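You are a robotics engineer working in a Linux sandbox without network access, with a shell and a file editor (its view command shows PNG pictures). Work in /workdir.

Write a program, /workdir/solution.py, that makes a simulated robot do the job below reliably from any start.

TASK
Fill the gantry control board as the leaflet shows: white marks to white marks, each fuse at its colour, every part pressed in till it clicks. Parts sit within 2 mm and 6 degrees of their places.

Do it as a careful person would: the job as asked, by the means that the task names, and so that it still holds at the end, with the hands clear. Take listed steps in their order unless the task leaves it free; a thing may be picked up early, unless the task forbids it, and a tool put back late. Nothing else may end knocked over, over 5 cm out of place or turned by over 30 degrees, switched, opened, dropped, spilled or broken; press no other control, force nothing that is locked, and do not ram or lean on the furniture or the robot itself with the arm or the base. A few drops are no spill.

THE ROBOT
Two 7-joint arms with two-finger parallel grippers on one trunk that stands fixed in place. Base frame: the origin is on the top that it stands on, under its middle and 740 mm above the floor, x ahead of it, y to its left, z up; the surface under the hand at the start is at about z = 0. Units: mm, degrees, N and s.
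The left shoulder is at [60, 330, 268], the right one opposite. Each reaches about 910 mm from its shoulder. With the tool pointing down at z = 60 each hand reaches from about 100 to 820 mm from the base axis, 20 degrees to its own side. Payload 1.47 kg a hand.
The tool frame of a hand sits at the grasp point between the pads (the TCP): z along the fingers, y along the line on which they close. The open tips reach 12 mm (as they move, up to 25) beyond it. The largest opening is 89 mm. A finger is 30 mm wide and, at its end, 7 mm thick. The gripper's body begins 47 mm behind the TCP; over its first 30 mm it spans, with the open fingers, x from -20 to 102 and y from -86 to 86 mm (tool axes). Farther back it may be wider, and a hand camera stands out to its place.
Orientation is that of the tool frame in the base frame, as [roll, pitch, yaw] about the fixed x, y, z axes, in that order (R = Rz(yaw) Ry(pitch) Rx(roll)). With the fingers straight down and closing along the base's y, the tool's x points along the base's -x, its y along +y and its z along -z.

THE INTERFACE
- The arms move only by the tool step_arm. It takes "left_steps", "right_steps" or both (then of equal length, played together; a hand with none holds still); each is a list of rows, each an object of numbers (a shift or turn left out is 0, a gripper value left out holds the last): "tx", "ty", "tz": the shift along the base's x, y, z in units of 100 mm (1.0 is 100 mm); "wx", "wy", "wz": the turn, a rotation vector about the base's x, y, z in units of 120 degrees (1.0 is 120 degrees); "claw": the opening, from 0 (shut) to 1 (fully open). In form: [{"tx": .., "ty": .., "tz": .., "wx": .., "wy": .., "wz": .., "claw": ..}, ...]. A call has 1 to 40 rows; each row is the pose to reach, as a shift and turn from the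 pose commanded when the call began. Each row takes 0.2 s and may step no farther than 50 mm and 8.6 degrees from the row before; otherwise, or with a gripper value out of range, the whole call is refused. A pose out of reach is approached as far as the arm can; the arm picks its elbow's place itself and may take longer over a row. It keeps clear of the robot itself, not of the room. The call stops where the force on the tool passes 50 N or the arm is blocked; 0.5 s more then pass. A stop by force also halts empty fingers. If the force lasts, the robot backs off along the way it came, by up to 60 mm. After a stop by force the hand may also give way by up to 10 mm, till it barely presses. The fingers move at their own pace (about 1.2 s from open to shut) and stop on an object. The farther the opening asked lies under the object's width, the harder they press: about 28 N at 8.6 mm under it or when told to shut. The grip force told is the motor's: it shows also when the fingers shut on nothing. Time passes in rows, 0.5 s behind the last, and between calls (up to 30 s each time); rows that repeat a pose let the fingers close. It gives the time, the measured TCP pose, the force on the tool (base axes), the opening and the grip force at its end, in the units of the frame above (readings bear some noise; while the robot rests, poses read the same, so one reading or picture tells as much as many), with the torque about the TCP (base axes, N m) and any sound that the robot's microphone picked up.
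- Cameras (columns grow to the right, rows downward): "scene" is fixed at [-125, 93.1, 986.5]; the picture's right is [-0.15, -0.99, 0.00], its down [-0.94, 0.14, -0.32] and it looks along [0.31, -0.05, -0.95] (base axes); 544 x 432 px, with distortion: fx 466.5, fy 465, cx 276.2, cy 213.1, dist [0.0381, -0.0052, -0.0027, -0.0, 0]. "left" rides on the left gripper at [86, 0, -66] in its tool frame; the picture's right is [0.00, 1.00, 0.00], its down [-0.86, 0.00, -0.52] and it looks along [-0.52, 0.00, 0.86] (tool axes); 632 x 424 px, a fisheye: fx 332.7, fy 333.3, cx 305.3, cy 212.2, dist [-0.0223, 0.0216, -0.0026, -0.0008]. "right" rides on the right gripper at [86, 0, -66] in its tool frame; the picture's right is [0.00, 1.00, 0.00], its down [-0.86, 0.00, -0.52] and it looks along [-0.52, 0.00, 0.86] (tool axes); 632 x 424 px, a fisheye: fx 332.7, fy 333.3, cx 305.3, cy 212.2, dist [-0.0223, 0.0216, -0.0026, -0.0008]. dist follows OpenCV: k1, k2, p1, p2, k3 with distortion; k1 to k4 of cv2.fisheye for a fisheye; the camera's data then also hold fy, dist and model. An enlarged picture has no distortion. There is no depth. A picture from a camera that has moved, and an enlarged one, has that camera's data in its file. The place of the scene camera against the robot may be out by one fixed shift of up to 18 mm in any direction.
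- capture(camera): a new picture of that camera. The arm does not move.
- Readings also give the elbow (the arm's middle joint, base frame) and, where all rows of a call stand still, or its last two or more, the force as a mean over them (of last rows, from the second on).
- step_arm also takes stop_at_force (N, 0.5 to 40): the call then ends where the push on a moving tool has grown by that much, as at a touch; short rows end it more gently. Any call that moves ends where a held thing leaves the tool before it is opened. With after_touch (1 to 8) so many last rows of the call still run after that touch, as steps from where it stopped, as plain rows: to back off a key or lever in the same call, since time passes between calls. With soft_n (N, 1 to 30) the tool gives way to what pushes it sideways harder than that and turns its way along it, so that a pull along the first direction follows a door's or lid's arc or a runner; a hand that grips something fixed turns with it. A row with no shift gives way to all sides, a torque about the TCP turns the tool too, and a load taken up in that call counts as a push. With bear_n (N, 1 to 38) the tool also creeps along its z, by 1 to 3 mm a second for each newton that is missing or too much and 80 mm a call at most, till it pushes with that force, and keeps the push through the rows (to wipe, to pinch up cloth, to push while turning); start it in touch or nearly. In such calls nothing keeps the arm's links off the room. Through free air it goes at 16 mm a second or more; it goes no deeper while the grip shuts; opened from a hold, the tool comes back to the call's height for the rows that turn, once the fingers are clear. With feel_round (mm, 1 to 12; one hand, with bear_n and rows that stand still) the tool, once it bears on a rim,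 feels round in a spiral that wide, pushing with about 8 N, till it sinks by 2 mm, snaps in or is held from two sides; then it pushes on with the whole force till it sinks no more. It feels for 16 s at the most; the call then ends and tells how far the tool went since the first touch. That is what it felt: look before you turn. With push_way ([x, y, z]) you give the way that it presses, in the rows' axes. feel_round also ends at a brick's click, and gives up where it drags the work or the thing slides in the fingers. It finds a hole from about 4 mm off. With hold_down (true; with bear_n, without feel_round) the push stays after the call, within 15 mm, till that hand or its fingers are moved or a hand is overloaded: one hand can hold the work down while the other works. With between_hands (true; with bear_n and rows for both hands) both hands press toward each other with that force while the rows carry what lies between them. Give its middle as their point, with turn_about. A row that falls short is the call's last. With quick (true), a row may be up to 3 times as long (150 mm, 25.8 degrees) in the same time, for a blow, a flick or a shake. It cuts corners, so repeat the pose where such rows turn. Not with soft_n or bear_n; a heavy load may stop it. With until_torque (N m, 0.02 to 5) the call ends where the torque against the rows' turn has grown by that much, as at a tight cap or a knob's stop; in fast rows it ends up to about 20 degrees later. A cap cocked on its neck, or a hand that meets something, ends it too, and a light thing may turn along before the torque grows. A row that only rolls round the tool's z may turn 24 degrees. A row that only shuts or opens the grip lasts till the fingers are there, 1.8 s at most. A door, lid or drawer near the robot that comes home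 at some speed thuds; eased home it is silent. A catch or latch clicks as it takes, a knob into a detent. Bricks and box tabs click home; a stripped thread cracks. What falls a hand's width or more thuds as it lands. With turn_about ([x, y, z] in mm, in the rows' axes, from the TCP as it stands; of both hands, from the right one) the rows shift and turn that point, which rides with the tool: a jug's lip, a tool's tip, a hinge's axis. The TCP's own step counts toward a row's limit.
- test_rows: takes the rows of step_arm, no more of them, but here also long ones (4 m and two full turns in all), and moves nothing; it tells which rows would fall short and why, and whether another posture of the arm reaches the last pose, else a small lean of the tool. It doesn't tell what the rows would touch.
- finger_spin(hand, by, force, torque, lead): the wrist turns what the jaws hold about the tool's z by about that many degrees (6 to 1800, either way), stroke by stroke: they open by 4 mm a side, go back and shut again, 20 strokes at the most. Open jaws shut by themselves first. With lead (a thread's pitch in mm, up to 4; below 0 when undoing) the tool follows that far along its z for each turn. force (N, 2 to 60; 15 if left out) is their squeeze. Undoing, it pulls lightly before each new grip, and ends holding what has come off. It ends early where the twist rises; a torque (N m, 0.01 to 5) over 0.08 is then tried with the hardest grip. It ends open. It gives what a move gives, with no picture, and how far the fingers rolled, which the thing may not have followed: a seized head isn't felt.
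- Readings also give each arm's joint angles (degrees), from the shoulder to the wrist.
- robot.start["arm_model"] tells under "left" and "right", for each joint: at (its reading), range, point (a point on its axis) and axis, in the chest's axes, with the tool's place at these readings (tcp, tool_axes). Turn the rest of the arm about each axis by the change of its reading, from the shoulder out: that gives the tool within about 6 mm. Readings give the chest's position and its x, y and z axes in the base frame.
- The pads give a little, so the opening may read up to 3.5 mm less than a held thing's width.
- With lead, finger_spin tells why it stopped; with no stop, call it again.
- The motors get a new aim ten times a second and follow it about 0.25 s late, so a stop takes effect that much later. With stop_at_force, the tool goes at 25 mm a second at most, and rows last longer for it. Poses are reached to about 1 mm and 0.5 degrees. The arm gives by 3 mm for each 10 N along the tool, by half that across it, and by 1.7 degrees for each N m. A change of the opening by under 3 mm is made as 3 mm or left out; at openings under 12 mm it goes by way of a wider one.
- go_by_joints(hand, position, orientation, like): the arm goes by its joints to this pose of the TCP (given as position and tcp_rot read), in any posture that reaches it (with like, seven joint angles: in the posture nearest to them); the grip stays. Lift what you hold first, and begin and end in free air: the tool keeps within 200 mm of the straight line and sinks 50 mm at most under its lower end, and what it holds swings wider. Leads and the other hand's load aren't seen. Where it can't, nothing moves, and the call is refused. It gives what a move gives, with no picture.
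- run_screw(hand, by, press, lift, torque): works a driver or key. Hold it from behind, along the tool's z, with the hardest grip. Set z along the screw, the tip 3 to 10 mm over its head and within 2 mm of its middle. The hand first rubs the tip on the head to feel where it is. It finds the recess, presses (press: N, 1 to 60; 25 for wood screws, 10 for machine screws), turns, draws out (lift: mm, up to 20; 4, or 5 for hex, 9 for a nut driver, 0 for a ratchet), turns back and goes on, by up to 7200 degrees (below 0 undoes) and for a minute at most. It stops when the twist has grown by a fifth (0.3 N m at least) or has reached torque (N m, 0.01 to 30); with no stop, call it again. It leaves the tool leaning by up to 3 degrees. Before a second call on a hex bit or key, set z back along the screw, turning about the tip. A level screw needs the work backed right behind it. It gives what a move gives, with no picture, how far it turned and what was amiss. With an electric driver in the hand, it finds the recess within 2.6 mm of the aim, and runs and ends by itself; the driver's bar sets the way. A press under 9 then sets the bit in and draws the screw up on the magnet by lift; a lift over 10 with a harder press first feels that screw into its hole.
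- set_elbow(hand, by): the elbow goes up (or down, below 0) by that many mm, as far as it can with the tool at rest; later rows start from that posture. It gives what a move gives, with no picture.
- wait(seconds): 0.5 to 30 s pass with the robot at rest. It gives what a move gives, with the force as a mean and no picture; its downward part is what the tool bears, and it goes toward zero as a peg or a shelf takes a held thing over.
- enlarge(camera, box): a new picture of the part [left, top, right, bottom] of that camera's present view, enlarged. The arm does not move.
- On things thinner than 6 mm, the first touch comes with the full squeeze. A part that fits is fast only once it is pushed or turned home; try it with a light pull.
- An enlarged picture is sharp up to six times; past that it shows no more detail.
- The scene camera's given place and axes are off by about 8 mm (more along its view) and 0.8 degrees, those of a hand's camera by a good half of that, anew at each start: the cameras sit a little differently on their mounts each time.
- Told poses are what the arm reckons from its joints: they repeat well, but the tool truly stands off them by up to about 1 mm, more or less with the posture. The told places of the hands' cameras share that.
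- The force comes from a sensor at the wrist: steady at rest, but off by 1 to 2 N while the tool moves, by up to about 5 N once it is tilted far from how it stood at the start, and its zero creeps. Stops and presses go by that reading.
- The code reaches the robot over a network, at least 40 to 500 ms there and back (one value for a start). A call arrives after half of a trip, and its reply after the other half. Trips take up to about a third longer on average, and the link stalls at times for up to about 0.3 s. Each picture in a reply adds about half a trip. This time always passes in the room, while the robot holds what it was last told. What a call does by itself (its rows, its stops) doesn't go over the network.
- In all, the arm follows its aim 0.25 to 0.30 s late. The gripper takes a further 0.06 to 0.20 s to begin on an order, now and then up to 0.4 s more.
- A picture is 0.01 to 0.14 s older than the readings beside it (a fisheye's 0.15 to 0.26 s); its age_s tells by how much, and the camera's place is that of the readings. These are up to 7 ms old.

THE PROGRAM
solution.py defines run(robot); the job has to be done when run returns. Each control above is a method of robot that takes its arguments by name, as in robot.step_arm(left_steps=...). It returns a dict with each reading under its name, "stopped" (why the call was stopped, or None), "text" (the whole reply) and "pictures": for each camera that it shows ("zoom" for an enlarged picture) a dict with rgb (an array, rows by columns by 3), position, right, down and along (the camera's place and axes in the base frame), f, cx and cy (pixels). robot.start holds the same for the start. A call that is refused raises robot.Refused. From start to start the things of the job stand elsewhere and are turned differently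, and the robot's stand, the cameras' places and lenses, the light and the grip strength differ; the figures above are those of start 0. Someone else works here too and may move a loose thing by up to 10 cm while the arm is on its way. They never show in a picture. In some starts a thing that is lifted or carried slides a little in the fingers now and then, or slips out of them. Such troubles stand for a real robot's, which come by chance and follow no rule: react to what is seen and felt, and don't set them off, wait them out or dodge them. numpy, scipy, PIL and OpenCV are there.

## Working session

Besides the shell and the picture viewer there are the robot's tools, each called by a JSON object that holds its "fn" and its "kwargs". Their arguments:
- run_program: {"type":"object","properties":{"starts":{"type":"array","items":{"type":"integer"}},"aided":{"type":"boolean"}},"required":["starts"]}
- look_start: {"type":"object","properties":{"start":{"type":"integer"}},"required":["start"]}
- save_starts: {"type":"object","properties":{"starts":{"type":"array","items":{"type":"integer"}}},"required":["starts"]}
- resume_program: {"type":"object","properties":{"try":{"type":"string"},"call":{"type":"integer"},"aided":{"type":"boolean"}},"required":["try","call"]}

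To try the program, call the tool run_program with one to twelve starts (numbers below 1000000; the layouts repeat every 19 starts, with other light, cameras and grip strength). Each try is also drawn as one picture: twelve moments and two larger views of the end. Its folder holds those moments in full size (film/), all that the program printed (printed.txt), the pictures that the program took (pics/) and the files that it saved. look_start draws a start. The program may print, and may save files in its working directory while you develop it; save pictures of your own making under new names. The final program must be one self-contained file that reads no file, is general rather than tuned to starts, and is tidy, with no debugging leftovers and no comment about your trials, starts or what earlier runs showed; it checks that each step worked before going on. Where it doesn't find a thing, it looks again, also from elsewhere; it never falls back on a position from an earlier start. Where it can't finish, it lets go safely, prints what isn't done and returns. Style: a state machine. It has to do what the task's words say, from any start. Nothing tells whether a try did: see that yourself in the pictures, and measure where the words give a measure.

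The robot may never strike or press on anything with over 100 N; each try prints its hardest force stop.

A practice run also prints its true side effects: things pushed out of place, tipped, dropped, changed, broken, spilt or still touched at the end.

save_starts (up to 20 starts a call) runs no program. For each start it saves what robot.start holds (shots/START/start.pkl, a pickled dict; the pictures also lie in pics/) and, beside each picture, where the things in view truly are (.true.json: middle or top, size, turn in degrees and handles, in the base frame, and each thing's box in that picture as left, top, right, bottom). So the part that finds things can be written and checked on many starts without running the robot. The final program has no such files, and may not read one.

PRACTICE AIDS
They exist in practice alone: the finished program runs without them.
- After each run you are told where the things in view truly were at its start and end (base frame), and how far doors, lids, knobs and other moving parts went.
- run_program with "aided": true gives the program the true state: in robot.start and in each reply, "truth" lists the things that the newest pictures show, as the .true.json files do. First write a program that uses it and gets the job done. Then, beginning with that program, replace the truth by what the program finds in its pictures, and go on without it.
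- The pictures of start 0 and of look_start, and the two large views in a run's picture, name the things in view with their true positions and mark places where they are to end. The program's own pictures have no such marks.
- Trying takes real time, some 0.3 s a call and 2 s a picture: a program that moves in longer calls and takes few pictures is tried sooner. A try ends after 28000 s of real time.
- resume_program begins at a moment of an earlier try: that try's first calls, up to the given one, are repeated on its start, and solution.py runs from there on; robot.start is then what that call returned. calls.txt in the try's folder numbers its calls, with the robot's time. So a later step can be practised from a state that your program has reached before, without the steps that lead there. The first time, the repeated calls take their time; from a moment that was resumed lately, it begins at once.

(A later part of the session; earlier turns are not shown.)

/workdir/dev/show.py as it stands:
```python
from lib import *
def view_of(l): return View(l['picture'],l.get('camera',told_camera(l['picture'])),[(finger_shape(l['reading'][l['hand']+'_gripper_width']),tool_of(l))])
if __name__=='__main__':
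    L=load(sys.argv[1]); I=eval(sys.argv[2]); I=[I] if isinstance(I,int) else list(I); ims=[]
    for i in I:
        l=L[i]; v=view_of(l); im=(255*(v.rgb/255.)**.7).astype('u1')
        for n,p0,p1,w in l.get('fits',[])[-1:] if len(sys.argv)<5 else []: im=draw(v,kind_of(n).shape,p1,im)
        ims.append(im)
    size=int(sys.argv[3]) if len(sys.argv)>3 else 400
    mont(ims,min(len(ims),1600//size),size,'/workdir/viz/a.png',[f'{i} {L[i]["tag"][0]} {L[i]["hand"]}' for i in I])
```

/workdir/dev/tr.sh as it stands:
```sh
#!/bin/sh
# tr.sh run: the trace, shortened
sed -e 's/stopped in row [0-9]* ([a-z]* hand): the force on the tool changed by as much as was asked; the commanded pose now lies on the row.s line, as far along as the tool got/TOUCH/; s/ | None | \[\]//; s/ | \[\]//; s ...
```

{"fn": "run_program", "kwargs": {"starts": [27,30,31,37]}}

```text
start 27: the program ran to its end; ended at 1101 s after 659 calls; force stops 0; side effects: none; picture: runs/029_start27/film.png
truly, at the start (base frame, mm): purple stepper driver middle [334.0, 371.0, 12.0], turned 17.0 degrees; green terminal block middle [560.0, -120.0, 12.0], turned -26.0 degrees; purple stepper driver middle [183.0, 269.0, 12.0], turned -90.0 degrees; green terminal block middle [240.0, 47.0, 12.0], turned -63.0 degrees; purple stepper driver middle [245.0, 354.0, 12.0], turned 112.0 degrees; green terminal block middle [466.0, 145.0, 12.0], turned 179.0 degrees; red fuse middle [401.0, 76.0, 15.0], turned 108.0 degrees; blue fuse middle [338.0, 61.0, 8.0], turned 90.0 degrees; yellow fuse middle [461.0, 87.0, 3.0], turned 17.0 degrees; black relay middle [319.0, 431.0, 18.0], turned 30.0 degrees; black relay middle [150.0, 402.0, 18.0], turned -94.0 degrees; blue processor module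 middle [434.0, 384.0, 10.0], turned -53.0 degrees; brown capacitor middle [202.0, -56.0, 9.0], turned 170.0 degrees; control board leaflet middle [607.0, 128.0, 133.0], turned -89.0 degrees; pink parts holder middle [385.0, -45.0, 8.0], turned -90.0 degrees; white puzzle piece middle [430.0, -218.0, 16.0], turned 96.0 degrees
truly, at the end (base frame, mm): purple stepper driver middle [351.0, 179.0, 26.0], turned -90.0 degrees; green terminal block middle [401.0, 179.0, 26.0], turned -90.0 degrees; purple stepper driver middle [351.0, 227.0, 26.0], turned -90.0 degrees; green terminal block middle [401.0, 275.0, 26.0], turned -90.0 degrees; purple stepper driver middle [351.0, 275.0, 26.0], turned -90.0 degrees; green terminal block middle [401.0, 227.0, 26.0], turned -90.0 degrees; red fuse middle [295.0, 176.0, 24.0], turned 90.0 degrees; blue fuse middle [295.0, 146.0, 24.0], turned 90.0 degrees; yellow fuse middle [295.0, 116.0, 24.0], turned -90.0 degrees; black relay middle [297.0, 226.0, 32.0], turned -90.0 degrees; black relay middle [298.0, 278.0, 32.0], turned -90.0 degrees; blue processor module middle [365.0, 93.0, 30.0], turned -90.0 degrees; brown capacitor middle [377.0, 136.0, 35.0], turned -90.0 degrees; wooden puzzle frame middle [365.0, -490.0, 9.0], turned -90.0 degrees; pink puzzle piece middle [390.0, -325.0, 16.0], turned 176.0 degrees; red puzzle piece middle [280.0, -330.0, 16.0], turned 10.0 degrees
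15 A: the right hand was stopped (right hand): the held thing left the tool; the commanded pose is now the measured one.
RELAY B: the relay has shifted in the left hand.
All parts are seated.
time 1100.4 real 1296 seated 13

start 30: the program ran to its end; ended at 793 s after 549 calls; force stops 0; side effects: none; picture: runs/029_start30/film.png
truly, at the start (base frame, mm): purple stepper driver middle [354.0, 202.0, 12.0], turned -26.0 degrees; green terminal block middle [474.0, -51.0, 12.0], turned -173.0 degrees; purple stepper driver middle [503.0, 283.0, 12.0], turned -67.0 degrees; green terminal block middle [491.0, -273.0, 12.0], turned 93.0 degrees; purple stepper driver middle [247.0, -29.0, 12.0], turned -146.0 degrees; green terminal block middle [396.0, -304.0, 12.0], turned 160.0 degrees; red fuse middle [480.0, -141.0, 3.0], turned -176.0 degrees; blue fuse middle [545.0, -214.0, 3.0], turned 23.0 degrees; yellow fuse middle [375.0, -194.0, 19.0], turned -88.0 degrees; black relay middle [179.0, 64.0, 18.0], turned 93.0 degrees; black relay middle [113.0, 258.0, 18.0], turned -75.0 degrees; blue processor module middle [223.0, 299.0, 10.0], turned 61.0 degrees; brown capacitor middle [233.0, 1.0, 9.0], turned 60.0 degrees; control board leaflet middle [619.0, 42.0, 133.0], turned -91.0 degrees; white puzzle piece middle [430.0, -368.0, 16.0], turned 96.0 degrees; pink parts holder middle [399.0, -185.0, 8.0], turned -88.0 degrees
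truly, at the end (base frame, mm): purple stepper driver middle [351.0, 125.0, 26.0], turned -90.0 degrees; green terminal block middle [401.0, 77.0, 26.0], turned -90.0 degrees; purple stepper driver middle [351.0, 77.0, 26.0], turned -90.0 degrees; green terminal block middle [401.0, 125.0, 26.0], turned -90.0 degrees; purple stepper driver middle [351.0, 29.0, 26.0], turned -90.0 degrees; green terminal block middle [401.0, 29.0, 26.0], turned -90.0 degrees; red fuse middle [295.0, 26.0, 24.0], turned -90.0 degrees; blue fuse middle [295.0, -4.0, 24.0], turned -90.0 degrees; yellow fuse middle [295.0, -34.0, 24.0], turned -90.0 degrees; black relay middle [297.0, 128.0, 32.0], turned -90.0 degrees; black relay middle [297.0, 75.0, 33.0], turned -90.0 degrees; blue processor module middle [367.0, -58.0, 24.0], turned -90.0 degrees; brown capacitor middle [377.0, -14.0, 34.0], turned -90.0 degrees; dark output flange middle [352.0, 550.0, 26.0], turned -80.0 degrees; pink puzzle piece middle [390.0, -475.0, 16.0], turned 176.0 degrees; red puzzle piece middle [280.0, -480.0, 16.0], turned 10.0 degrees
All parts are seated.
time 792.8 real 996 seated 13

start 31: the program ran to its end; ended at 1199 s after 811 calls; force stops 0; side effects: none; picture: runs/029_start31/film.png
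truly, at the start (base frame, mm): purple stepper driver middle [361.0, 370.0, 12.0], turned 34.0 degrees; green terminal block middle [91.0, 123.0, 12.0], turned -109.0 degrees; purple stepper driver middle [234.0, 372.0, 12.0], turned -178.0 degrees; green terminal block middle [79.0, 232.0, 12.0], turned 113.0 degrees; purple stepper driver middle [321.0, 439.0, 12.0], turned 77.0 degrees; green terminal block middle [143.0, 65.0, 7.0], turned -80.0 degrees; red fuse middle [300.0, 58.0, 7.0], turned 92.0 degrees; blue fuse middle [345.0, 81.0, 3.0], turned -89.0 degrees; yellow fuse middle [235.0, -22.0, 3.0], turned 36.0 degrees; black relay middle [314.0, 379.0, 18.0], turned 16.0 degrees; black relay middle [278.0, 496.0, 18.0], turned 35.0 degrees; blue processor module middle [54.0, 448.0, 10.0], turned 134.0 degrees; brown capacitor middle [116.0, -93.0, 9.0], turned 114.0 degrees; control board leaflet middle [504.0, 207.0, 133.0], turned -88.0 degrees; dark output flange middle [252.0, 700.0, 26.0], turned -80.0 degrees; white puzzle piece middle [330.0, -218.0, 16.0], turned 96.0 degrees
truly, at the end (base frame, mm): purple stepper driver middle [251.0, 275.0, 26.0], turned -90.0 degrees; green terminal block middle [301.0, 275.0, 27.0], turned -88.0 degrees; purple stepper driver middle [251.0, 179.0, 26.0], turned -90.0 degrees; green terminal block middle [301.0, 227.0, 26.0], turned -90.0 degrees; purple stepper driver middle [251.0, 227.0, 26.0], turned -90.0 degrees; green terminal block middle [301.0, 179.0, 26.0], turned -90.0 degrees; red fuse middle [195.0, 176.0, 24.0], turned -90.0 degrees; blue fuse middle [195.0, 146.0, 24.0], turned -90.0 degrees; yellow fuse middle [195.0, 116.0, 24.0], turned -90.0 degrees; black relay middle [197.0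, 226.0, 32.0], turned -90.0 degrees; black relay middle [197.0, 278.0, 32.0], turned -90.0 degrees; blue processor module middle [267.0, 92.0, 24.0], turned -90.0 degrees; brown capacitor middle [277.0, 136.0, 34.0], turned -90.0 degrees; wooden puzzle frame middle [265.0, -490.0, 9.0], turned -90.0 degrees; pink puzzle piece middle [290.0, -325.0, 16.0], turned 176.0 degrees; control board leaflet middle [504.0, 207.0, 133.0], turned -88.0 degrees
MOTOR Y: the left hand ends 14 mm from its aim.
20 A: the yellow fuse does not show in the left hand as it should.
20 A: the yellow fuse does not show in the left hand as it should.
20 A: the yellow fuse does not show in the left hand as it should.
10 A: the red fuse does not show in the right hand as it should.
10 A: the red fuse does not show in the right hand as it should.
10 A: the red fuse does not show in the right hand as it should.
All parts are seated.
time 1198.8 real 1488 seated 13

start 37: the program ran to its end; ended at 1091 s after 639 calls; force stops 0; side effects: none; picture: runs/029_start37/film.png
truly, at the start (base frame, mm): purple stepper driver middle [177.0, 349.0, 12.0], turned -52.0 degrees; green terminal block middle [187.0, -49.0, 12.0], turned -104.0 degrees; purple stepper driver middle [408.0, 443.0, 12.0], turned 10.0 degrees; green terminal block middle [172.0, 81.0, 12.0], turned 130.0 degrees; purple stepper driver middle [204.0, 167.0, 12.0], turned 4.0 degrees; green terminal block middle [464.0, -120.0, 12.0], turned -53.0 degrees; red fuse middle [216.0, 9.0, 3.0], turned 142.0 degrees; blue fuse middle [330.0, -31.0, 9.0], turned -31.0 degrees; yellow fuse middle [314.0, -110.0, 3.0], turned 143.0 degrees; black relay middle [229.0, 318.0, 18.0], turned -4.0 degrees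; black relay middle [340.0, 401.0, 18.0], turned -38.0 degrees; blue processor module middle [153.0, 426.0, 10.0], turned -107.0 degrees; brown capacitor middle [491.0, 78.0, 9.0], turned 56.0 degrees; control board leaflet middle [604.0, 89.0, 133.0], turned -90.0 degrees; pink parts holder middle [385.0, -95.0, 8.0], turned -90.0 degrees; dark output flange middle [352.0, 650.0, 26.0], turned -80.0 degrees
truly, at the end (base frame, mm): purple stepper driver middle [351.0, 177.0, 26.0], turned -89.0 degrees; green terminal block middle [401.0, 129.0, 27.0], turned -90.0 degrees; purple stepper driver middle [351.0, 225.0, 26.0], turned -90.0 degrees; green terminal block middle [401.0, 225.0, 26.0], turned -90.0 degrees; purple stepper driver middle [351.0, 129.0, 26.0], turned -89.0 degrees; green terminal block middle [401.0, 177.0, 26.0], turned -90.0 degrees; red fuse middle [295.0, 126.0, 24.0], turned -90.0 degrees; blue fuse middle [295.0, 96.0, 24.0], turned -90.0 degrees; yellow fuse middle [295.0, 66.0, 24.0], turned -90.0 degrees; black relay middle [297.0, 228.0, 32.0], turned -90.0 degrees; black relay middle [297.0, 176.0, 32.0], turned -90.0 degrees; blue processor module middle [367.0, 42.0, 24.0], turned -90.0 degrees; brown capacitor middle [377.0, 86.0, 34.0], turned -90.0 degrees; pink puzzle piece middle [390.0, -375.0, 16.0], turned 176.0 degrees; wooden puzzle frame middle [365.0, -540.0, 9.0], turned -90.0 degrees; red puzzle piece middle [280.0, -380.0, 16.0], turned 10.0 degrees
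15 A: the blue fuse does not show in the right hand as it should.
15 A: the blue fuse does not show in the right hand as it should.
15 A: the blue fuse does not show in the right hand as it should.
All parts are seated.
time 1091.1 real 1315 seated 13
```

```bash
cd /workdir; dev/tr.sh 029_start27 | grep -v "{} pos" | cut -c1-330 | awk '/DRIVER X/{exit} {print}'; cd dev; python show.py 029_start27 'range(20,28)' 400
```

```text
[S0 c0 t=0 real=0] begin None
[S1 c2 t=2 real=2] survey None
[S2 c74 t=114 real=162] choose None
[S3 c74 t=114 real=162] locate PROCESSOR
[S4 c74 t=114 real=162] approach PROCESSOR
 plan [433.65 383.23 9.5] ('left', 0.2, 'hold1 w12 +13 z[-0. 0. -1.] x[1. 0. -0.] tip[-1. 0. 6.13] A172')
[S5 c77 t=150 real=186] aim PROCESSOR
 followed#20 processor worth 0.60 sup 0.86 moved [0.12 0.15 0.01] turned [0.17 0.21 -0.13]
[S6 c79 t=151 real=189] pick PROCESSOR
 #82 left {'saf': 4.0} pos [433.3, 383.6, 37.4] F [0.1, 0.1, 0.0] w 25.2 g 0.1
[S7 c85 t=160 real=197] route PROCESSOR
 held#21 processor worth 0.42 sup 0.82 moved [-0.06 -0.07 -0.06] turned [-0.04 -0.8 0.07]
[S8 c87 t=162 real=200] insert PROCESSOR
 held#22 processor worth 0.56 sup 0.88 moved [-0.1 -0.04 -0.08] turned [-0.05 -0.14 0.04]
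 goal [366.23 91.84 50.98] from here [-0.1 0.14 -16.12 0.11 -0.13 -0.01] hold1 w12 +13 z[0.01 0. -1.] x[1. 0. 0.01] tip[-0.44 -0.04 6.04] A175
 held#23 processor worth 0.56 sup 0.89 moved [-0.01 -0.02 0.] turned [-0.06 0. 0.06]
 goal [366.31 92.1 50.91] from here [-0.37 -0.6 -10.1 0.11 -0.12 0.01] hold1 w12 +13 z[0.01 0. -1.] x[1. 0. 0.01] tip[-0.44 -0.02 6.05] A175
 #96 left {'bear_n': 28, 'push_way': [-0.0, -0.0, -1.0], 'feel_round': 3} pos [366.2, 91.6, 50.8] F [0.0, 0.1, 0.1] w 12.3 g 26.5 | stopped in row 3 (left hand): it sank and bears again, or is held from two sides; the commanded pose is now the measured one | snap
[S9 c96 t=178 real=221] release PROCESSOR
[S10 c99 t=182 real=225] verify PROCESSOR
 height#24 0.19761845472743556
[S11 c101 t=183 real=227] choose PROCESSOR
```

View /workdir/viz/a.png

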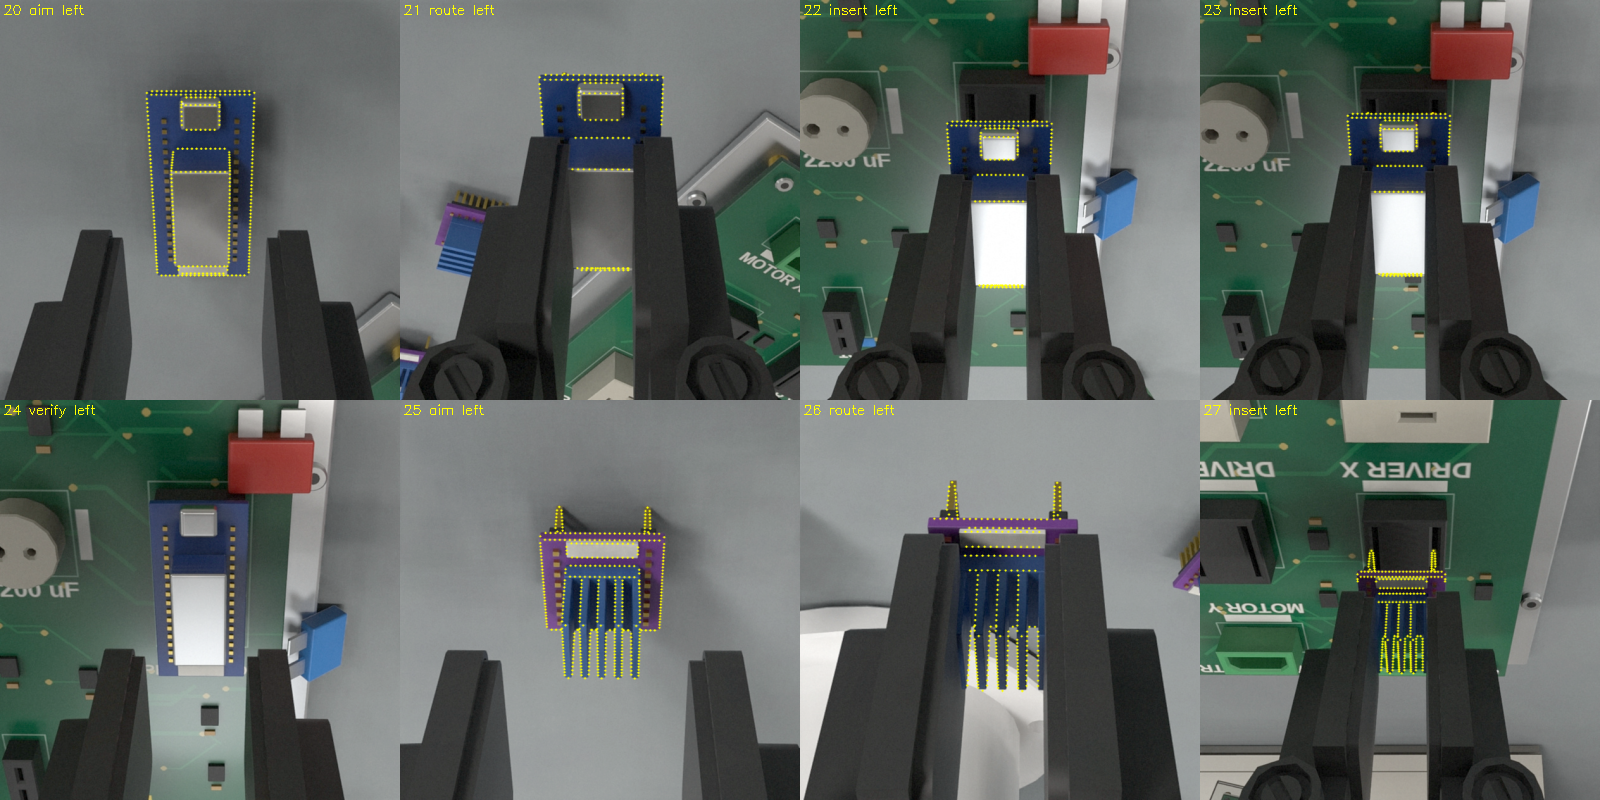

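```bash
cd /workdir && dev/tr.sh 029_start27 | cut -c1-260 | awk '/locate 15 A/{f=1} /locate RELAY A/{exit} f' | grep -v "goal \|height#"
```

```text
[S94 c403 t=699 real=837] locate 15 A
 inspect [338.76 61.23 2.68] (([338.56, 55.35, 4.36]), ([0. , 0.8, 0.6]), 0.49)
[S95 c409 t=707 real=847] approach 15 A
 plan [338.56 55.35 6.25] ('left', 10.6, 'hold0 w19 +13 z[0. -0.8 -0.6] x[0. 0.6 -0.8] tip[0. 5.57 -4.32] A36')
 #410 left {} pos [393.6, 97.1, 95.7] F [-0.1, 1.1, -0.6] w 31.9 g 0.0
[S96 c412 t=717 real=856] aim 15 A
 followed#81 blue fuse worth 0.36 sup 0.61 moved [-0.16 -1.58 -0.15] turned [0.01 -0.2 -0.15]
[S97 c414 t=718 real=859] pick 15 A
 #417 left {'saf': 4.0} pos [338.9, 44.5, 31.3] F [-0.4, 0.6, 0.1] w 31.9 g 0.1
 #418 left {} pos [338.8, 44.7, 31.4] F [-0.4, 0.5, 0.1] w 18.8 g 26.7
[S98 c420 t=727 real=868] route 15 A
 held#82 blue fuse worth 0.37 sup 0.60 moved [0.45 -0.27 0.55] turned [0.07 -0.01 -0.08]
[S99 c422 t=729 real=871] lay_down 15 A
 #425 left {'saf': 4.0} pos [260.4, -5.6, 31.5] F [-0.6, 0.3, 1.6] w 18.8 g 27.3 | TOUCH
 #426 left {} pos [260.4, -5.6, 31.5] F [-0.5, 0.3, 0.7] w 28.8 g 0.1
[S100 c428 t=742 real=886] locate 15 A
 inspect [267.71 -1.18 5.62] (([260.53, -5.78, 2.6]), ([0., 1., -0.]), 0.66)
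[S101 c437 t=756 real=900] approach 15 A
 plan [260.53 -5.78 2.72] ('right', 6.6, 'hold0 w19 +13 z[0. -1. 0.] x[0. 0. 1.] tip[0. -2.17 -11.] A18')
 #438 right {} pos [194.1, -10.1, 92.7] F [0.3, -0.5, -0.4] w 31.9 g 0.1
[S102 c441 t=768 real=914] aim 15 A
 followed#85 blue fuse worth 0.78 sup 0.90 moved [0.59 -0.12 0.05] turned [-0.11 -0.24 0.02]
[S103 c443 t=769 real=916] pick 15 A
 #446 right {'saf': 4.0} pos [248.7, -12.6, 24.6] F [-0.1, -0.8, 2.5] w 31.9 g 0.1
 #447 right {} pos [249.7, -13.4, 25.0] F [0.3, -2.4, 3.8] w 19.3 g 27.1
[S104 c449 t=778 real=924] route 15 A
 held#86 blue fuse worth 0.54 sup 0.77 moved [0.22 -0.13 0.16] turned [-0.13 0.28 -0.04]
 meeting hold0 w19 +13 z[0. -1. -0.] x[-0. -0. 1.] tip[-0.11 -2.6 -10.86] A21 -> hold1 w5.4 +11 z[0. 0. -1.] x[-1. 0. 0.] tip[0. 0. 7.53] A101 [('right', ([290.17, -46.06, 90.72]), ([-0. , 0.7 , -0.71])), ('left', ([290., 0., 105.]), ([0. , -0.71, -0.71]))]
[S105 c451 t=780 real=928] pass_over 15 A
 #452 go_by_joints right {} pos [259.2, -27.9, 132.1] F [0.3, -0.6, -0.5] w 0.0 g 21.3 | stopped (right hand): the held thing left the tool; the commanded pose is now the measured one | thud
 TROUBLE the right hand was stopped (right hand): the held thing left the tool; the commanded pose is now the measured one
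[S106 c452 t=782 real=930] recover 15 A
 #453 right {} pos [259.1, -27.7, 132.1] F [0.2, -0.6, -0.4] w 0.0 g 20.7
 #454 right {} pos [259.1, -27.7, 132.1] F [0.3, -0.5, -0.4] w 38.9 g 0.1
[S107 c456 t=788 real=935] search 15 A
[S108 c459 t=791 real=939] locate 15 A
 inspect [279.18 144.28 21.49] None
[S109 c466 t=803 real=952] locate 15 A
 inspect [270.63 -18.32 5.6] (([267.5 , -22.25, 2.78]), ([-0.01, 1. , -0.]), 0.56)
[S110 c473 t=815 real=967] approach 15 A
 plan [267.5 -22.25 2.77] ('right', 6.6, 'hold0 w19 +13 z[0. -1. 0.] x[0. 0. 1.] tip[0. -2.21 -11.] A18')
 #474 right {} pos [301.2, -61.4, 107.0] F [0.1, -0.5, -0.4] w 31.9 g 0.0
[S111 c475 t=824 real=976] aim 15 A
 followed#92 blue fuse worth 0.73 sup 0.90 moved [0.11 -0.07 0.03] turned [-0.08 0.15 0.11]
[S112 c477 t=826 real=979] pick 15 A
 #480 right {'saf': 4.0} pos [262.9, -35.1, 24.6] F [0.0, -0.9, 0.1] w 31.9 g 0.3 | TOUCH
 #482 right {} pos [263.1, -35.2, 25.5] F [-0.1, -0.7, -0.6] w 19.3 g 27.1
[S113 c484 t=836 real=988] route 15 A
 held#93 blue fuse worth 0.57 sup 0.86 moved [0.24 0.15 0.17] turned [-0.08 0.78 0.41]
 meeting hold0 w19 +13 z[0. -1. -0.01] x[0.01 -0.01 1.] tip[0.05 -2.04 -10.9] A19 -> hold1 w5.4 +11 z[0. 0. -1.] x[-1. 0. 0.] tip[0. 0. 7.71] A101 [('right', ([289.98, -46.5 , 91.08]), ([-0. , 0.7 , -0.72])), ('left', ([290., 0., 105.]), ([0. , -0.71, -0.71]))
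[S114 c486 t=837 real=991] pass_over 15 A
 #489 left {} pos [366.0, 441.5, 317.7] F [-0.3, 0.3, 0.3] w 16.0 g 0.0
 followed#94 blue fuse worth 0.52 sup 0.99 moved [-0.16 -0.3 0.85] turned [0.7 -0.28 -0.17]
 #496 left {'saf': 4.0} pos [288.9, -0.5, 105.4] F [-0.2, 1.2, -0.6] w 16.0 g 0.1
 #497 left {} pos [289.0, -0.1, 105.3] F [-0.3, 1.5, -0.5] w 5.6 g 25.9
 #498 right {} pos [289.4, -46.4, 91.1] F [0.4, -0.5, -0.6] w 28.0 g 0.0
[S115 c499 t=860 real=1018] route 15 A
 held#95 blue fuse worth 0.13 sup 0.82 moved [-0.02 -0.09 -0.08] turned [-0.01 -0.05 -0.01]
[S116 c501 t=861 real=1022] insert 15 A
 held#96 blue fuse worth 0.19 sup 0.71 moved [0.03 -0.15 -0.09] turned [-0. -0. -0.01]
 held#97 blue fuse worth 0.15 sup 0.70 moved [0.02 -0.06 -0.08] turned [-0.01 -0.01 -0.01]
 #511 left {'bear_n': 28, 'push_way': [-0.0, -0.0, -1.0], 'feel_round': 3} pos [294.6, 145.3, 51.9] F [-1.0, 1.2, 2.0] w 5.3 g 26.0 | stopped in row 3 (left hand): it sank and bears again, or is held from two sides; the commanded pose is now the measured one |
[S117 c511 t=881 real=1048] release 15 A
 #512 left {} pos [294.6, 145.3, 51.8] F [-0.4, 0.2, 0.4] w 12.0 g 0.0
[S118 c514 t=884 real=1052] verify 15 A
[S119 c516 t=886 real=1054] choose 15 A
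[S120 c516 t=886 real=1054] locate 10 A
 inspect [401.7 75.11 14.69] (([401.44, 76.01, 15.64]), ([-0., 1., -0.]), 0.6)
[S121 c522 t=894 real=1064] approach 10 A
 plan [401.44 76.01 14.74] ('right', 6.9, 'hold0 w19 +13 z[0. -1. 0.] x[0. -0. -1.] tip[0. -2.21 -11.] A18')
 #523 right {} pos [366.0, -441.2, 318.0] F [0.2, -0.6, -0.5] w 31.9 g 0.0
[S122 c526 t=905 real=1074] aim 10 A
 followed#101 red fuse worth 0.36 sup 0.87 moved [-0.18 -0.78 0.01] turned [0.02 0.07 0.04]
[S123 c528 t=907 real=1077] pick 10 A
 #531 right {'saf': 4.0} pos [415.0, 75.4, 36.8] F [-0.4, -1.3, 1.9] w 31.9 g 0.0
 #532 right {} pos [415.1, 75.9, 37.4] F [0.2, 0.4, 2.3] w 19.3 g 27.0
 #534 right {} pos [415.3, 75.1, 100.7] F [0.1, -0.9, -0.6] w 19.3 g 27.4 | None | pop
[S124 c534 t=916 real=1084] route 10 A
 held#102 red fuse worth 0.45 sup 0.72 moved [0.27 0.03 0.32] turned [-0.04 0.45 0.01]
 meeting hold0 w19 +13 z[-0. -1. 0.01] x[-0. -0.01 -1.] tip[-0.04 -2.25 -10.59] A19 -> hold1 w5.4 +11 z[0. 0. -1.] x[-1. 0. 0.] tip[0. 0. 7.53] A101 [('right', ([290.02, -46.38, 90.9]), ([0. , 0.71, -0.7])), ('left', ([290., 0., 105.]), ([0. , -0.71, -0.71]))]
[S125 c536 t=917 real=1087] pass_over 10 A
 #539 left {} pos [365.9, 441.1, 318.2] F [-0.3, 0.2, 0.0] w 16.0 g 0.0
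 followed#103 red fuse worth 0.57 sup 1.00 moved [-0.18 -0.09 0.51] turned [4.09 0.41 -0.13]
 #546 left {'saf': 4.0} pos [289.5, 0.5, 104.3] F [-0.3, 0.8, -0.8] w 16.0 g 0.0
 #547 left {} pos [289.6, 1.3, 104.0] F [-0.3, 0.9, -0.7] w 5.3 g 25.5
 #548 right {} pos [290.1, -46.4, 90.8] F [0.4, -0.6, -0.4] w 28.0 g 0.0
[S126 c549 t=939 real=1110] route 10 A
 held#104 red fuse worth 0.26 sup 0.82 moved [0.03 -0.07 -0.05] turned [-0.01 -0.04 -0.01]
[S127 c551 t=941 real=1112] insert 10 A
 held#105 red fuse worth 0.20 sup 0.75 moved [-0.01 -0.08 -0.12] turned [-0.01 -0. -0.01]
 held#106 red fuse worth 0.15 sup 0.69 moved [0.07 -0.1 -0.03] turned [-0.01 -0. -0.01]
 #561 left {'bear_n': 28, 'push_way': [-0.0, -0.0, -1.0], 'feel_round': 3} pos [295.1, 175.4, 51.9] F [-0.9, 0.2, 1.7] w 5.3 g 25.8 | stopped in row 3 (left hand): it sank and bears again, or is held from two sides; the commanded pose is now the measured one |
[S128 c561 t=958 real=1136] release 10 A
 #562 left {} pos [295.1, 175.4, 51.8] F [-0.3, 0.2, 0.1] w 12.0 g 0.0
[S129 c564 t=962 real=1139] verify 10 A
[S130 c566 t=963 real=1141] choose 10 A
```

```bash
cd /workdir && dev/tr.sh 029_start31 | cut -c1-230 | awk '/locate MOTOR Y/{f=1} /insert MOTOR Y/{f=0} /locate 20 A/{f=1} /insert 20 A/{f=0} /locate 10 A/{f=1} /insert 10 A/{f=0} f' | grep -v "goal \|height#\|{} pos"; echo; dev/tr.sh 029_start37 | cut -c1-230 | awk '/locate 15 A/{f=1} /insert 15 A/{f=0} f' | grep -v "goal \|height#\|{} pos";  dev/tr.sh 029_start27 | cut -c1-230 | awk '/locate RELAY B/{f=1} f' | grep -v "{} pos"; grep -h "pop\|thud\|crack" runs/02[89]*/trace.txt | cut -c1-60
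```

```text
[S54 c231 t=343 real=445] locate MOTOR Y
[S55 c231 t=343 real=445] approach MOTOR Y
 plan [77.53 232.06 11.98] ('right', 5.3, 'hold0 w13 +13 z[0. -0.21 -0.98] x[0. 0.98 -0.21] tip[0. 16.94 3.5] A76')
[S56 c234 t=352 real=454] aim MOTOR Y
 followed#47 terminal block worth 0.69 sup 0.81 moved [1.52 0.77 0.11] turned [0.11 -0.02 -0.37]
[S57 c236 t=353 real=456] pick MOTOR Y
 #239 right {'saf': 4.0} pos [87.5, 212.6, 35.5] F [0.2, -0.5, 0.9] w 25.9 g 0.0
[S58 c242 t=360 real=464] route MOTOR Y
 held#48 terminal block worth 0.64 sup 0.82 moved [0.38 0.31 0.37] turned [-0.09 0.64 -0.08]
[S92 c406 t=613 real=784] locate 20 A
 inspect [233.7 -20.67 2.66] (([235.23, -21.83, 2.86]), ([0., 1., -0.]), 0.47)
[S93 c414 t=623 real=797] approach 20 A
 plan [235.23 -21.83 2.71] ('left', 12.4, 'hold2 w19.85 +13 z[-0. -1. 0.] x[1. -0. 0.] tip[-12. -2.16 3.] A48')
[S94 c419 t=635 real=810] aim 20 A
 followed#78 yellow fuse worth 0.45 sup 0.64 moved [-1.28 0.53 0.06] turned [0.12 0.25 0.13]
[S95 c421 t=636 real=812] pick 20 A
 #424 left {'saf': 4.0} pos [245.6, -19.6, 23.9] F [0.1, -0.7, -0.1] w 32.7 g 0.2 | TOUCH
[S96 c428 t=645 real=820] route 20 A
 held#79 yellow fuse worth 0.72 sup 0.91 moved [-0.47 -0.13 -0.49] turned [-0.04 0.5 0.11]
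[S97 c430 t=646 real=822] lay_down 20 A
 #433 left {'saf': 4.0} pos [319.0, -23.5, 24.7] F [0.3, -0.5, -0.2] w 19.7 g 28.0 | TOUCH
[S98 c436 t=658 real=835] locate 20 A
 inspect [330.42 -23.38 3.] (([330.52, -23.5 , 3.16]), ([0., 1., -0.]), 0.72)
[S99 c445 t=670 real=848] approach 20 A
 plan [330.52 -23.5 2.74] ('left', 6.7, 'hold0 w19 +13 z[0. -1. 0.] x[0. 0. 1.] tip[0. -2.17 -11.] A18')
[S100 c450 t=683 real=864] aim 20 A
 followed#82 yellow fuse worth 0.84 sup 0.92 moved [-1.15 0.73 0.04] turned [-0.11 0.04 -0.08]
[S101 c452 t=684 real=866] pick 20 A
 #455 left {'saf': 4.0} pos [329.0, -8.7, 24.0] F [0.1, 0.3, 0.6] w 32.7 g 0.1
[S102 c458 t=692 real=873] route 20 A
 held#83 yellow fuse worth 0.37 sup 0.46 moved [0.09 0.47 0.03] turned [-0.04 -0.06 0.08]
 TROUBLE the yellow fuse does not show in the left hand as it should
[S103 c460 t=693 real=876] recover 20 A
[S104 c461 t=694 real=877] route 20 A
 held#84 yellow fuse worth 0.36 sup 0.46 moved [0.07 0.67 0.01] turned [-0.04 -0.09 0.09]
 TROUBLE the yellow fuse does not show in the left hand as it should
[S105 c463 t=695 real=880] recover 20 A
[S106 c464 t=697 real=882] route 20 A
 held#85 yellow fuse worth 0.37 sup 0.46 moved [0.1 0.63 0.03] turned [-0.03 -0.05 0.09]
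 TROUBLE the yellow fuse does not show in the left hand as it should
[S107 c466 t=698 real=884] recover 20 A
[S108 c467 t=699 real=886] lay_down 20 A
 #469 left {'saf': 4.0} pos [329.9, -8.8, 24.5] F [0.1, -0.6, -0.2] w 19.2 g 28.1 | TOUCH
[S109 c472 t=706 real=893] locate 20 A
 inspect [329.89 -22.69 2.72] (([330.51, -24.01, 2.77]), ([0., 1., -0.]), 0.73)
[S110 c481 t=718 real=906] approach 20 A
 plan [330.51 -24.01 2.75] ('left', 6.7, 'hold0 w19 +13 z[0. -1. 0.] x[0. -0. -1.] tip[0. -2.19 -11.] A18')
[S111 c486 t=733 real=922] aim 20 A
 followed#88 yellow fuse worth 0.81 sup 0.88 moved [-0.91 0.9 -0.01] turned [0.05 -0.11 -0.1]
[S112 c488 t=734 real=924] pick 20 A
 #491 left {'saf': 4.0} pos [330.8, -9.7, 24.0] F [0.4, -0.5, 0.7] w 32.1 g 0.3
[S113 c494 t=741 real=932] route 20 A
 held#89 yellow fuse worth 0.66 sup 0.87 moved [-0.19 0.21 -0.08] turned [0.08 0.25 -0.03]
 meeting hold0 w19 +13 z[0. -1. 0.01] x[0. -0.01 -1.] tip[-0.2 -3.58 -10.52] A23 -> hold1 w5.4 +11 z[0. 0. -1.] x[-1. 0. 0.] tip[0. 0. 7.71] A101 [('left', ([289.77, -14.55, 89.95]), ([0. , -0.71, -0.7])), ('right', ([290., -60., 
[S114 c496 t=742 real=935] pass_over 20 A
 followed#90 yellow fuse worth 0.62 sup 0.96 moved [0.8 -0.69 0.4] turned [0.73 -0.12 -1.37]
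 #507 right {'saf': 4.0} pos [290.1, -61.0, 105.8] F [0.6, -0.2, 1.2] w 16.5 g 0.0
[S115 c510 t=765 real=964] route 20 A
 held#91 yellow fuse worth 0.11 sup 0.53 moved [0.15 -0.02 -0.03] turned [-0. -0.07 -0.]
[S137 c609 t=911 real=1143] locate 10 A
 inspect [300.2 58.7 2.68] (([299.55, 58.94, 6.6]), ([0.36, 0.83, 0.43]), 0.69)
[S138 c617 t=922 real=1156] approach 10 A
 plan [299.55 58.94 7.27] ('left', 13.2, 'hold0 w19 +13 z[0. -0.89 -0.46] x[0. 0.46 -0.89] tip[0. 5.9 -3.95] A15')
[S139 c620 t=929 real=1164] aim 10 A
 followed#110 red fuse worth 0.76 sup 0.89 moved [-0.25 -0.54 -0.02] turned [-0.15 -0.44 -0.24]
[S140 c622 t=930 real=1166] pick 10 A
 #625 left {'saf': 4.0} pos [301.8, 46.7, 30.5] F [0.4, -0.7, -1.5] w 32.1 g 0.1
[S141 c628 t=937 real=1173] route 10 A
 held#111 red fuse worth 0.57 sup 0.79 moved [0.39 -0.34 0.47] turned [0.1 0.14 -0.11]
[S142 c630 t=939 real=1176] lay_down 10 A
 #633 left {'saf': 4.0} pos [306.3, -6.7, 28.7] F [-0.7, -1.0, -0.7] w 19.2 g 28.0 | TOUCH
[S143 c636 t=951 real=1191] locate 10 A
 inspect [308.38 -2.45 2.21] (([309.54, -3.22, 2.87]), ([0., 1., -0.]), 0.66)
[S144 c645 t=964 real=1205] approach 10 A
 plan [309.54 -3.22 2.75] ('left', 6.9, 'hold0 w19 +13 z[0. -1. 0.] x[0. -0. -1.] tip[0. -2.21 -10.99] A18')
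[S145 c650 t=976 real=1218] aim 10 A
 followed#114 red fuse worth 0.77 sup 0.87 moved [-0.88 1.37 -0.1] turned [0.04 -0.1 -0.03]
[S146 c652 t=978 real=1220] pick 10 A
 #655 left {'saf': 4.0} pos [315.2, 10.8, 24.0] F [-0.1, -0.8, -1.0] w 32.1 g 0.2 | TOUCH
[S147 c659 t=986 real=1228] route 10 A
 held#115 red fuse worth 0.73 sup 0.87 moved [-0.43 0.03 -0.38] turned [0.04 0.31 0.01]
 meeting hold0 w19 +13 z[0. -1. 0.01] x[-0. -0.01 -1.] tip[-0.03 -3.02 -11.48] A16 -> hold1 w5.4 +11 z[0. 0. -1.] x[-1. 0. 0.] tip[0. 0. 6.78] A122 [('left', ([289.96, -14.1 , 90.29]), ([0. , -0.71, -0.7])), ('right', ([290., -60.
[S148 c661 t=987 real=1232] pass_over 10 A
 followed#116 red fuse worth 0.58 sup 0.96 moved [0.85 -0.73 0.47] turned [0.79 -0.02 -1.91]
 #672 right {'saf': 4.0} pos [290.2, -61.7, 104.8] F [0.4, -0.2, 0.7] w 15.9 g 0.0
[S149 c675 t=1010 real=1260] route 10 A
 held#117 red fuse worth 0.14 sup 0.46 moved [-0.08 -0.1 -0.24] turned [0. -0.11 -0.]
 TROUBLE the red fuse does not show in the right hand as it should
[S150 c677 t=1011 real=1262] recover 10 A
[S151 c678 t=1013 real=1264] route 10 A
 held#118 red fuse worth 0.15 sup 0.48 moved [-0.04 -0.12 -0.21] turned [0. -0.09 -0.]
 TROUBLE the red fuse does not show in the right hand as it should
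[S152 c680 t=1014 real=1267] recover 10 A
[S153 c681 t=1015 real=1268] route 10 A
 held#119 red fuse worth 0.15 sup 0.46 moved [-0.04 -0.12 -0.21] turned [0. -0.09 -0.]
 TROUBLE the red fuse does not show in the right hand as it should
[S154 c683 t=1016 real=1270] recover 10 A
[S155 c684 t=1018 real=1272] lay_down 10 A
 #688 right {'saf': 4.0} pos [309.6, -20.1, 37.4] F [0.2, 0.1, 0.8] w 5.1 g 26.6 | TOUCH
[S156 c691 t=1036 real=1294] locate 10 A
 inspect [309.96 -20.1 8.78] (([310.25, -9.77, 3.03]), ([-0., 1., -0.]), 0.71)
[S157 c697 t=1043 real=1302] approach 10 A
 plan [310.25 -9.77 2.75] ('left', 6.9, 'hold0 w19 +13 z[0. -1. 0.] x[0. -0. -1.] tip[0. -2.21 -10.99] A18')
[S158 c702 t=1059 real=1320] aim 10 A
 followed#122 red fuse worth 0.69 sup 0.90 moved [-0.82 1.04 -0.04] turned [-0.07 0.18 0.04]
[S159 c704 t=1060 real=1322] pick 10 A
 #707 left {'saf': 4.0} pos [309.5, -22.5, 24.2] F [0.0, -1.0, -1.1] w 32.1 g 0.1
[S160 c710 t=1067 real=1329] route 10 A
 held#123 red fuse worth 0.66 sup 0.84 moved [-0.49 -0.08 -0.54] turned [0.07 -0.28 -0.08]
 meeting hold0 w19 +13 z[0. -1. -0.] x[0. 0. -1.] tip[0.11 -3.68 -11.47] A17 -> hold1 w5.4 +11 z[0. 0. -1.] x[-1. 0. 0.] tip[0. 0. 6.78] A122 [('left', ([290.07, -14.75, 90.02]), ([0. , -0.71, -0.71])), ('right', ([290., -60., 105
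[S161 c712 t=1068 real=1331] pass_over 10 A
 followed#124 red fuse worth 0.59 sup 0.98 moved [0.84 -0.97 0.17] turned [0.17 -0.29 0.55]
 #723 right {'saf': 4.0} pos [291.0, -61.6, 105.5] F [0.2, -0.3, 0.6] w 15.9 g 0.2
[S162 c726 t=1093 real=1361] route 10 A
 held#125 red fuse worth 0.24 sup 0.66 moved [-0.06 -0.03 -0.07] turned [0.01 -0.01 0.]

[S106 c445 t=760 real=918] locate 15 A
 inspect [325.38 -27.58 2.71] (([326.48, -28.35, 3.88]), ([0.01, 0.68, 0.74]), 0.47)
[S107 c452 t=772 real=931] approach 15 A
 plan [326.48 -28.35 3.88] ('right', 8.1, 'hold0 w19 +6 z[0. -0.11 -0.99] x[0. 0.99 -0.11] tip[0. 11.77 3.82] A39')
[S108 c454 t=779 real=938] aim 15 A
 followed#86 blue fuse worth 0.47 sup 0.61 moved [-0.29 0.12 0.02] turned [-0.07 0.18 0.11]
[S109 c456 t=780 real=940] pick 15 A
 #459 right {'saf': 4.0} pos [331.4, -31.6, 32.8] F [-0.9, 1.7, 0.7] w 25.0 g 0.0
[S110 c462 t=789 real=948] route 15 A
 held#87 blue fuse worth 0.34 sup 0.41 moved [-0.31 0. -0.33] turned [0.03 0.15 -0.03]
 TROUBLE the blue fuse does not show in the right hand as it should
[S111 c464 t=790 real=951] recover 15 A
[S112 c465 t=792 real=953] route 15 A
 held#88 blue fuse worth 0.35 sup 0.42 moved [-0.22 0. -0.21] turned [0.03 0.15 -0.03]
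 TROUBLE the blue fuse does not show in the right hand as it should
[S113 c467 t=793 real=956] recover 15 A
[S114 c468 t=795 real=958] route 15 A
 held#89 blue fuse worth 0.33 sup 0.40 moved [-0.28 0. -0.27] turned [0.03 0.15 -0.03]
 TROUBLE the blue fuse does not show in the right hand as it should
[S115 c470 t=796 real=960] recover 15 A
[S116 c471 t=798 real=962] lay_down 15 A
 #474 right {'saf': 4.0} pos [269.9, -48.1, 34.6] F [-0.4, 0.8, 0.5] w 19.1 g 27.9
[S117 c477 t=809 real=974] locate 15 A
 inspect [269.86 -60.04 7.18] (([269.92, -59.8 , 9.4]), ([0., -0., -1.]), 0.54)
[S118 c483 t=817 real=984] approach 15 A
 plan [269.92 -59.8 9.96] ('right', 6.1, 'hold1 w5.4 +13 z[-0.21 0. 0.98] x[0.98 0. 0.21] tip[0.05 0. 6.25] A118')
[S119 c485 t=834 real=1007] aim 15 A
 followed#92 blue fuse worth 0.54 sup 0.85 moved [-0.39 0.16 -0.07] turned [-0.53 0.47 179.91]
[S120 c487 t=835 real=1009] approach 15 A
 plan [269.52 -59.64 9.89] ('right', 6.1, 'hold1 w5.4 +13 z[0.21 0. 0.98] x[-0.98 0. 0.21] tip[-0.04 0. 6.29] A118')
[S121 c489 t=848 real=1030] aim 15 A
 followed#93 blue fuse worth 0.54 sup 0.86 moved [-0. -0.01 -0.07] turned [-0.01 0.01 0.01]
[S122 c491 t=850 real=1032] pick 15 A
 #494 right {'saf': 4.0} pos [274.7, -59.5, 30.6] F [-0.1, 1.3, 0.7] w 17.9 g 0.1
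[S123 c497 t=859 real=1041] route 15 A
 held#94 blue fuse worth 0.30 sup 0.84 moved [-0.09 0.12 -0.09] turned [0.06 0.01 -0.01]
 meeting hold1 w5.4 +13 z[0.21 -0. 0.98] x[-0.98 -0. 0.21] tip[-0.28 0.12 6.24] A115 -> hold1 w5.4 +11 z[-0.21 0. -0.98] x[0.98 0. -0.21] tip[0.71 0. 9.85] A56 [('right', ([290.16, -112.54, 105.14]), ([0., 1., -0.])), ('left', ([2
[S124 c499 t=860 real=1043] pass_over 15 A
 followed#95 blue fuse worth 0.37 sup 0.93 moved [1.47 1.35 -0.07] turned [0.01 -0.96 -0.04]
 #509 left {'saf': 4.0} pos [291.8, -58.2, 105.7] F [1.7, 4.1, -1.1] w 16.0 g 0.1
[S125 c512 t=884 real=1074] route 15 A
 held#96 blue fuse worth 0.22 sup 0.78 moved [0.06 0.19 -0.04] turned [0.01 -0.06 0.02]
[S140 c593 t=1003 real=1189] locate RELAY B
[S141 c593 t=1003 real=1189] approach RELAY B
 plan [318.62 430.77 17.57] ('left', 0.2, 'hold1 w27 +13 z[0.01 0. -1.] x[1. 0. 0.01] tip[0.02 0. 10.1] A394')
[S142 c596 t=1009 real=1193] aim RELAY B
 followed#113 relay worth 0.84 sup 0.94 moved [0.3 0.31 -0.05] turned [-0.08 -0.42 -0.2]
[S143 c598 t=1011 real=1196] pick RELAY B
 #601 left {'saf': 4.0} pos [319.1, 431.0, 45.0] F [-0.5, 0.3, 0.4] w 40.0 g 0.1
[S144 c604 t=1020 real=1204] route RELAY B
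 held#114 relay worth 0.53 sup 0.86 moved [-0.44 0.23 -0.53] turned [0.08 0.36 -0.06]
[S145 c606 t=1021 real=1207] insert RELAY B
 held#115 relay worth 0.42 sup 0.51 moved [-6.57 0.29 8.96] turned [0.02 -1.28 0.02]
 TROUBLE the relay has shifted in the left hand
[S146 c612 t=1029 real=1217] recover RELAY B
[S147 c613 t=1030 real=1219] route RELAY B
 held#116 relay worth 0.60 sup 0.88 moved [7.47 -0.04 -5.88] turned [-0.03 1.54 0.01]
[S148 c615 t=1032 real=1222] lay_down RELAY B
 #618 left {'saf': 4.0} pos [269.0, 0.3, 48.2] F [-0.8, 0.8, 1.4] w 26.9 g 27.0 | TOUCH
[S149 c621 t=1042 real=1233] locate RELAY B
 inspect [269.47 0.44 18.17] (([268.83, 0. , 17.59]), ([-0., 0., 1.]), 0.8)
[S150 c629 t=1055 real=1246] approach RELAY B
 plan [268.83 0. 17.52] ('left', 0.3, 'hold0 w27 +13 z[0. -0. -1.] x[0. 1. -0.] tip[0. -0. 10.02] A394')
[S151 c634 t=1065 real=1255] aim RELAY B
 followed#119 relay worth 0.68 sup 0.97 moved [-0.08 0.03 -0.02] turned [-0.03 -0.13 -0.04]
[S152 c636 t=1067 real=1257] pick RELAY B
 #639 left {'saf': 4.0} pos [268.9, 0.4, 45.0] F [-0.4, 0.4, 0.4] w 40.0 g 0.1
[S153 c642 t=1075 real=1266] route RELAY B
 held#120 relay worth 0.46 sup 0.80 moved [0.58 -0.16 0.3] turned [-0.03 2.1 0.1]
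[S154 c644 t=1077 real=1268] insert RELAY B
 held#121 relay worth 0.52 sup 0.91 moved [-0.31 -0.06 -0.37] turned [-0.09 -0.24 0.11]
 goal [297.25 227.07 58.93] from here [-1.69 0.93 -20.52 0.04 -0.01 -0.17] hold0 w27 +13 z[-0. -0.03 -1.] x[-0. 1. -0.03] tip[0.06 0.16 9.99] A394
 held#122 relay worth 0.57 sup 0.90 moved [0.04 -0.03 -0.06] turned [-0.13 -0.14 0.12]
 goal [297.12 227.05 59.03] from here [0.21 0.15 -13.59 -0.01 -0.13 -0.15] hold0 w27 +13 z[-0. -0.03 -1.] x[-0. 1. -0.03] tip[0.03 0.11 9.93] A394
 #653 left {'bear_n': 28, 'push_way': [-0.0, -0.0, -1.0], 'feel_round': 3} pos [297.4, 226.5, 58.9] F [-0.6, 0.4, 0.5] w 26.9 g 26.8 | stopped in row 3 (left hand): it sank and bears again, or is held from two sides; the commanded
[S155 c653 t=1092 real=1288] release RELAY B
[S156 c656 t=1096 real=1291] verify RELAY B
 height#123 0.48055528601088326
[S157 c658 t=1098 real=1293] choose RELAY B
[S158 c658 t=1098 real=1293] finish None
      #452 go_by_joints right {} pos [259.2, -27.9, 132.1] F
      #534 step_arm right {} pos [415.3, 75.1, 100.7] F [0.1
```

```bash
cd /workdir/dev; python show.py 029_start31 '[83,91,117,125]' 400; cp ../viz/a.png ../viz/b.png;  python show.py 029_start37 '[86,87,92,95]' 400; cp ../viz/a.png ../viz/c.png; python show.py 029_start27 '[114,115,116,81]' 400; python - <<'E'
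import cv2,numpy as np
cv2.imwrite('/workdir/viz/a.png',np.vstack([cv2.imread(f'/workdir/viz/{c}.png') for c in 'bca']))
E
../dev/tr.sh 029_start31 | cut -c1-250 | grep -B12 -A8 "14 mm"
```

```text
 goal [301.67 249.51 48.95] from here [-2.59 0.21 -11.87 -0.11 -0.06 -0.06] hold0 w13 +13 z[-0. -0.22 -0.98] x[-0. 0.98 -0.22] tip[0.05 16.7 2.52] A88
 #265 right {'bear_n': 28, 'push_way': [-0.0, -0.0, -1.0], 'feel_round': 3} pos [301.4, 252.7, 49.0] F [0.3, -0.7, 1.9] w 13.2 g 28.0 | stopped in row 3 (right hand): it sank and bears again, or is held from two sides; the commanded pose is now the m
 held#51 terminal block worth 0.57 sup 0.83 moved [-0.45 -0.06 -0.71] turned [0. -1.74 -0.08]
 goal [301.54 249.01 48.89] from here [3.49 -0.15 -0.89 -0.31 -6.65 0.37] hold0 w13 +13 z[0. -0.19 -0.98] x[0. 0.98 -0.19] tip[0.08 17.05 2.24] A86
[S60 c267 t=398 real=520] release MOTOR Y
 #268 right {} pos [301.4, 252.6, 49.0] F [0.1, 0.3, 0.5] w 20.0 g 0.0
[S61 c270 t=401 real=523] verify MOTOR Y
 height#52 1.9132309582382296
[S62 c272 t=402 real=525] press MOTOR Y
 #273 left {} pos [365.7, 441.4, 317.7] F [0.3, -0.5, 0.0] w 0.0 g 22.7
 #278 left {'saf': 4.0} pos [300.4, 227.7, 65.5] F [0.3, -0.5, 0.1] w 0.0 g 21.9 | TOUCH
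 #279 left {'bear_n': 30, 'push_way': [-0.0, -0.0, -1.0], 'soft_n': 4} pos [300.5, 226.1, 61.5] F [-3.8, 0.4, 29.9] w 0.0 g 21.8 | None | snap
 TROUBLE the left hand ends 14 mm from its aim
[S63 c281 t=418 real=542] recover MOTOR Y
[S64 c281 t=418 real=542] verify MOTOR Y
 height#53 -0.910563370382186
[S65 c284 t=421 real=546] choose MOTOR Y
[S66 c284 t=421 real=546] locate MOTOR Z
 inspect [142.18 64.38 6.5] (([143.22, 65.53, 6.28]), ([1., -0., 0.]), 0.64)
[S67 c290 t=428 real=556] approach MOTOR Z
 plan [143.22 65.53 6.52] ('left', 9.1, 'hold1 w22 +6 z[-0.98 0. -0.21] x[0.21 0. -0.98] tip[3.84 0. -9.07] A32')
```

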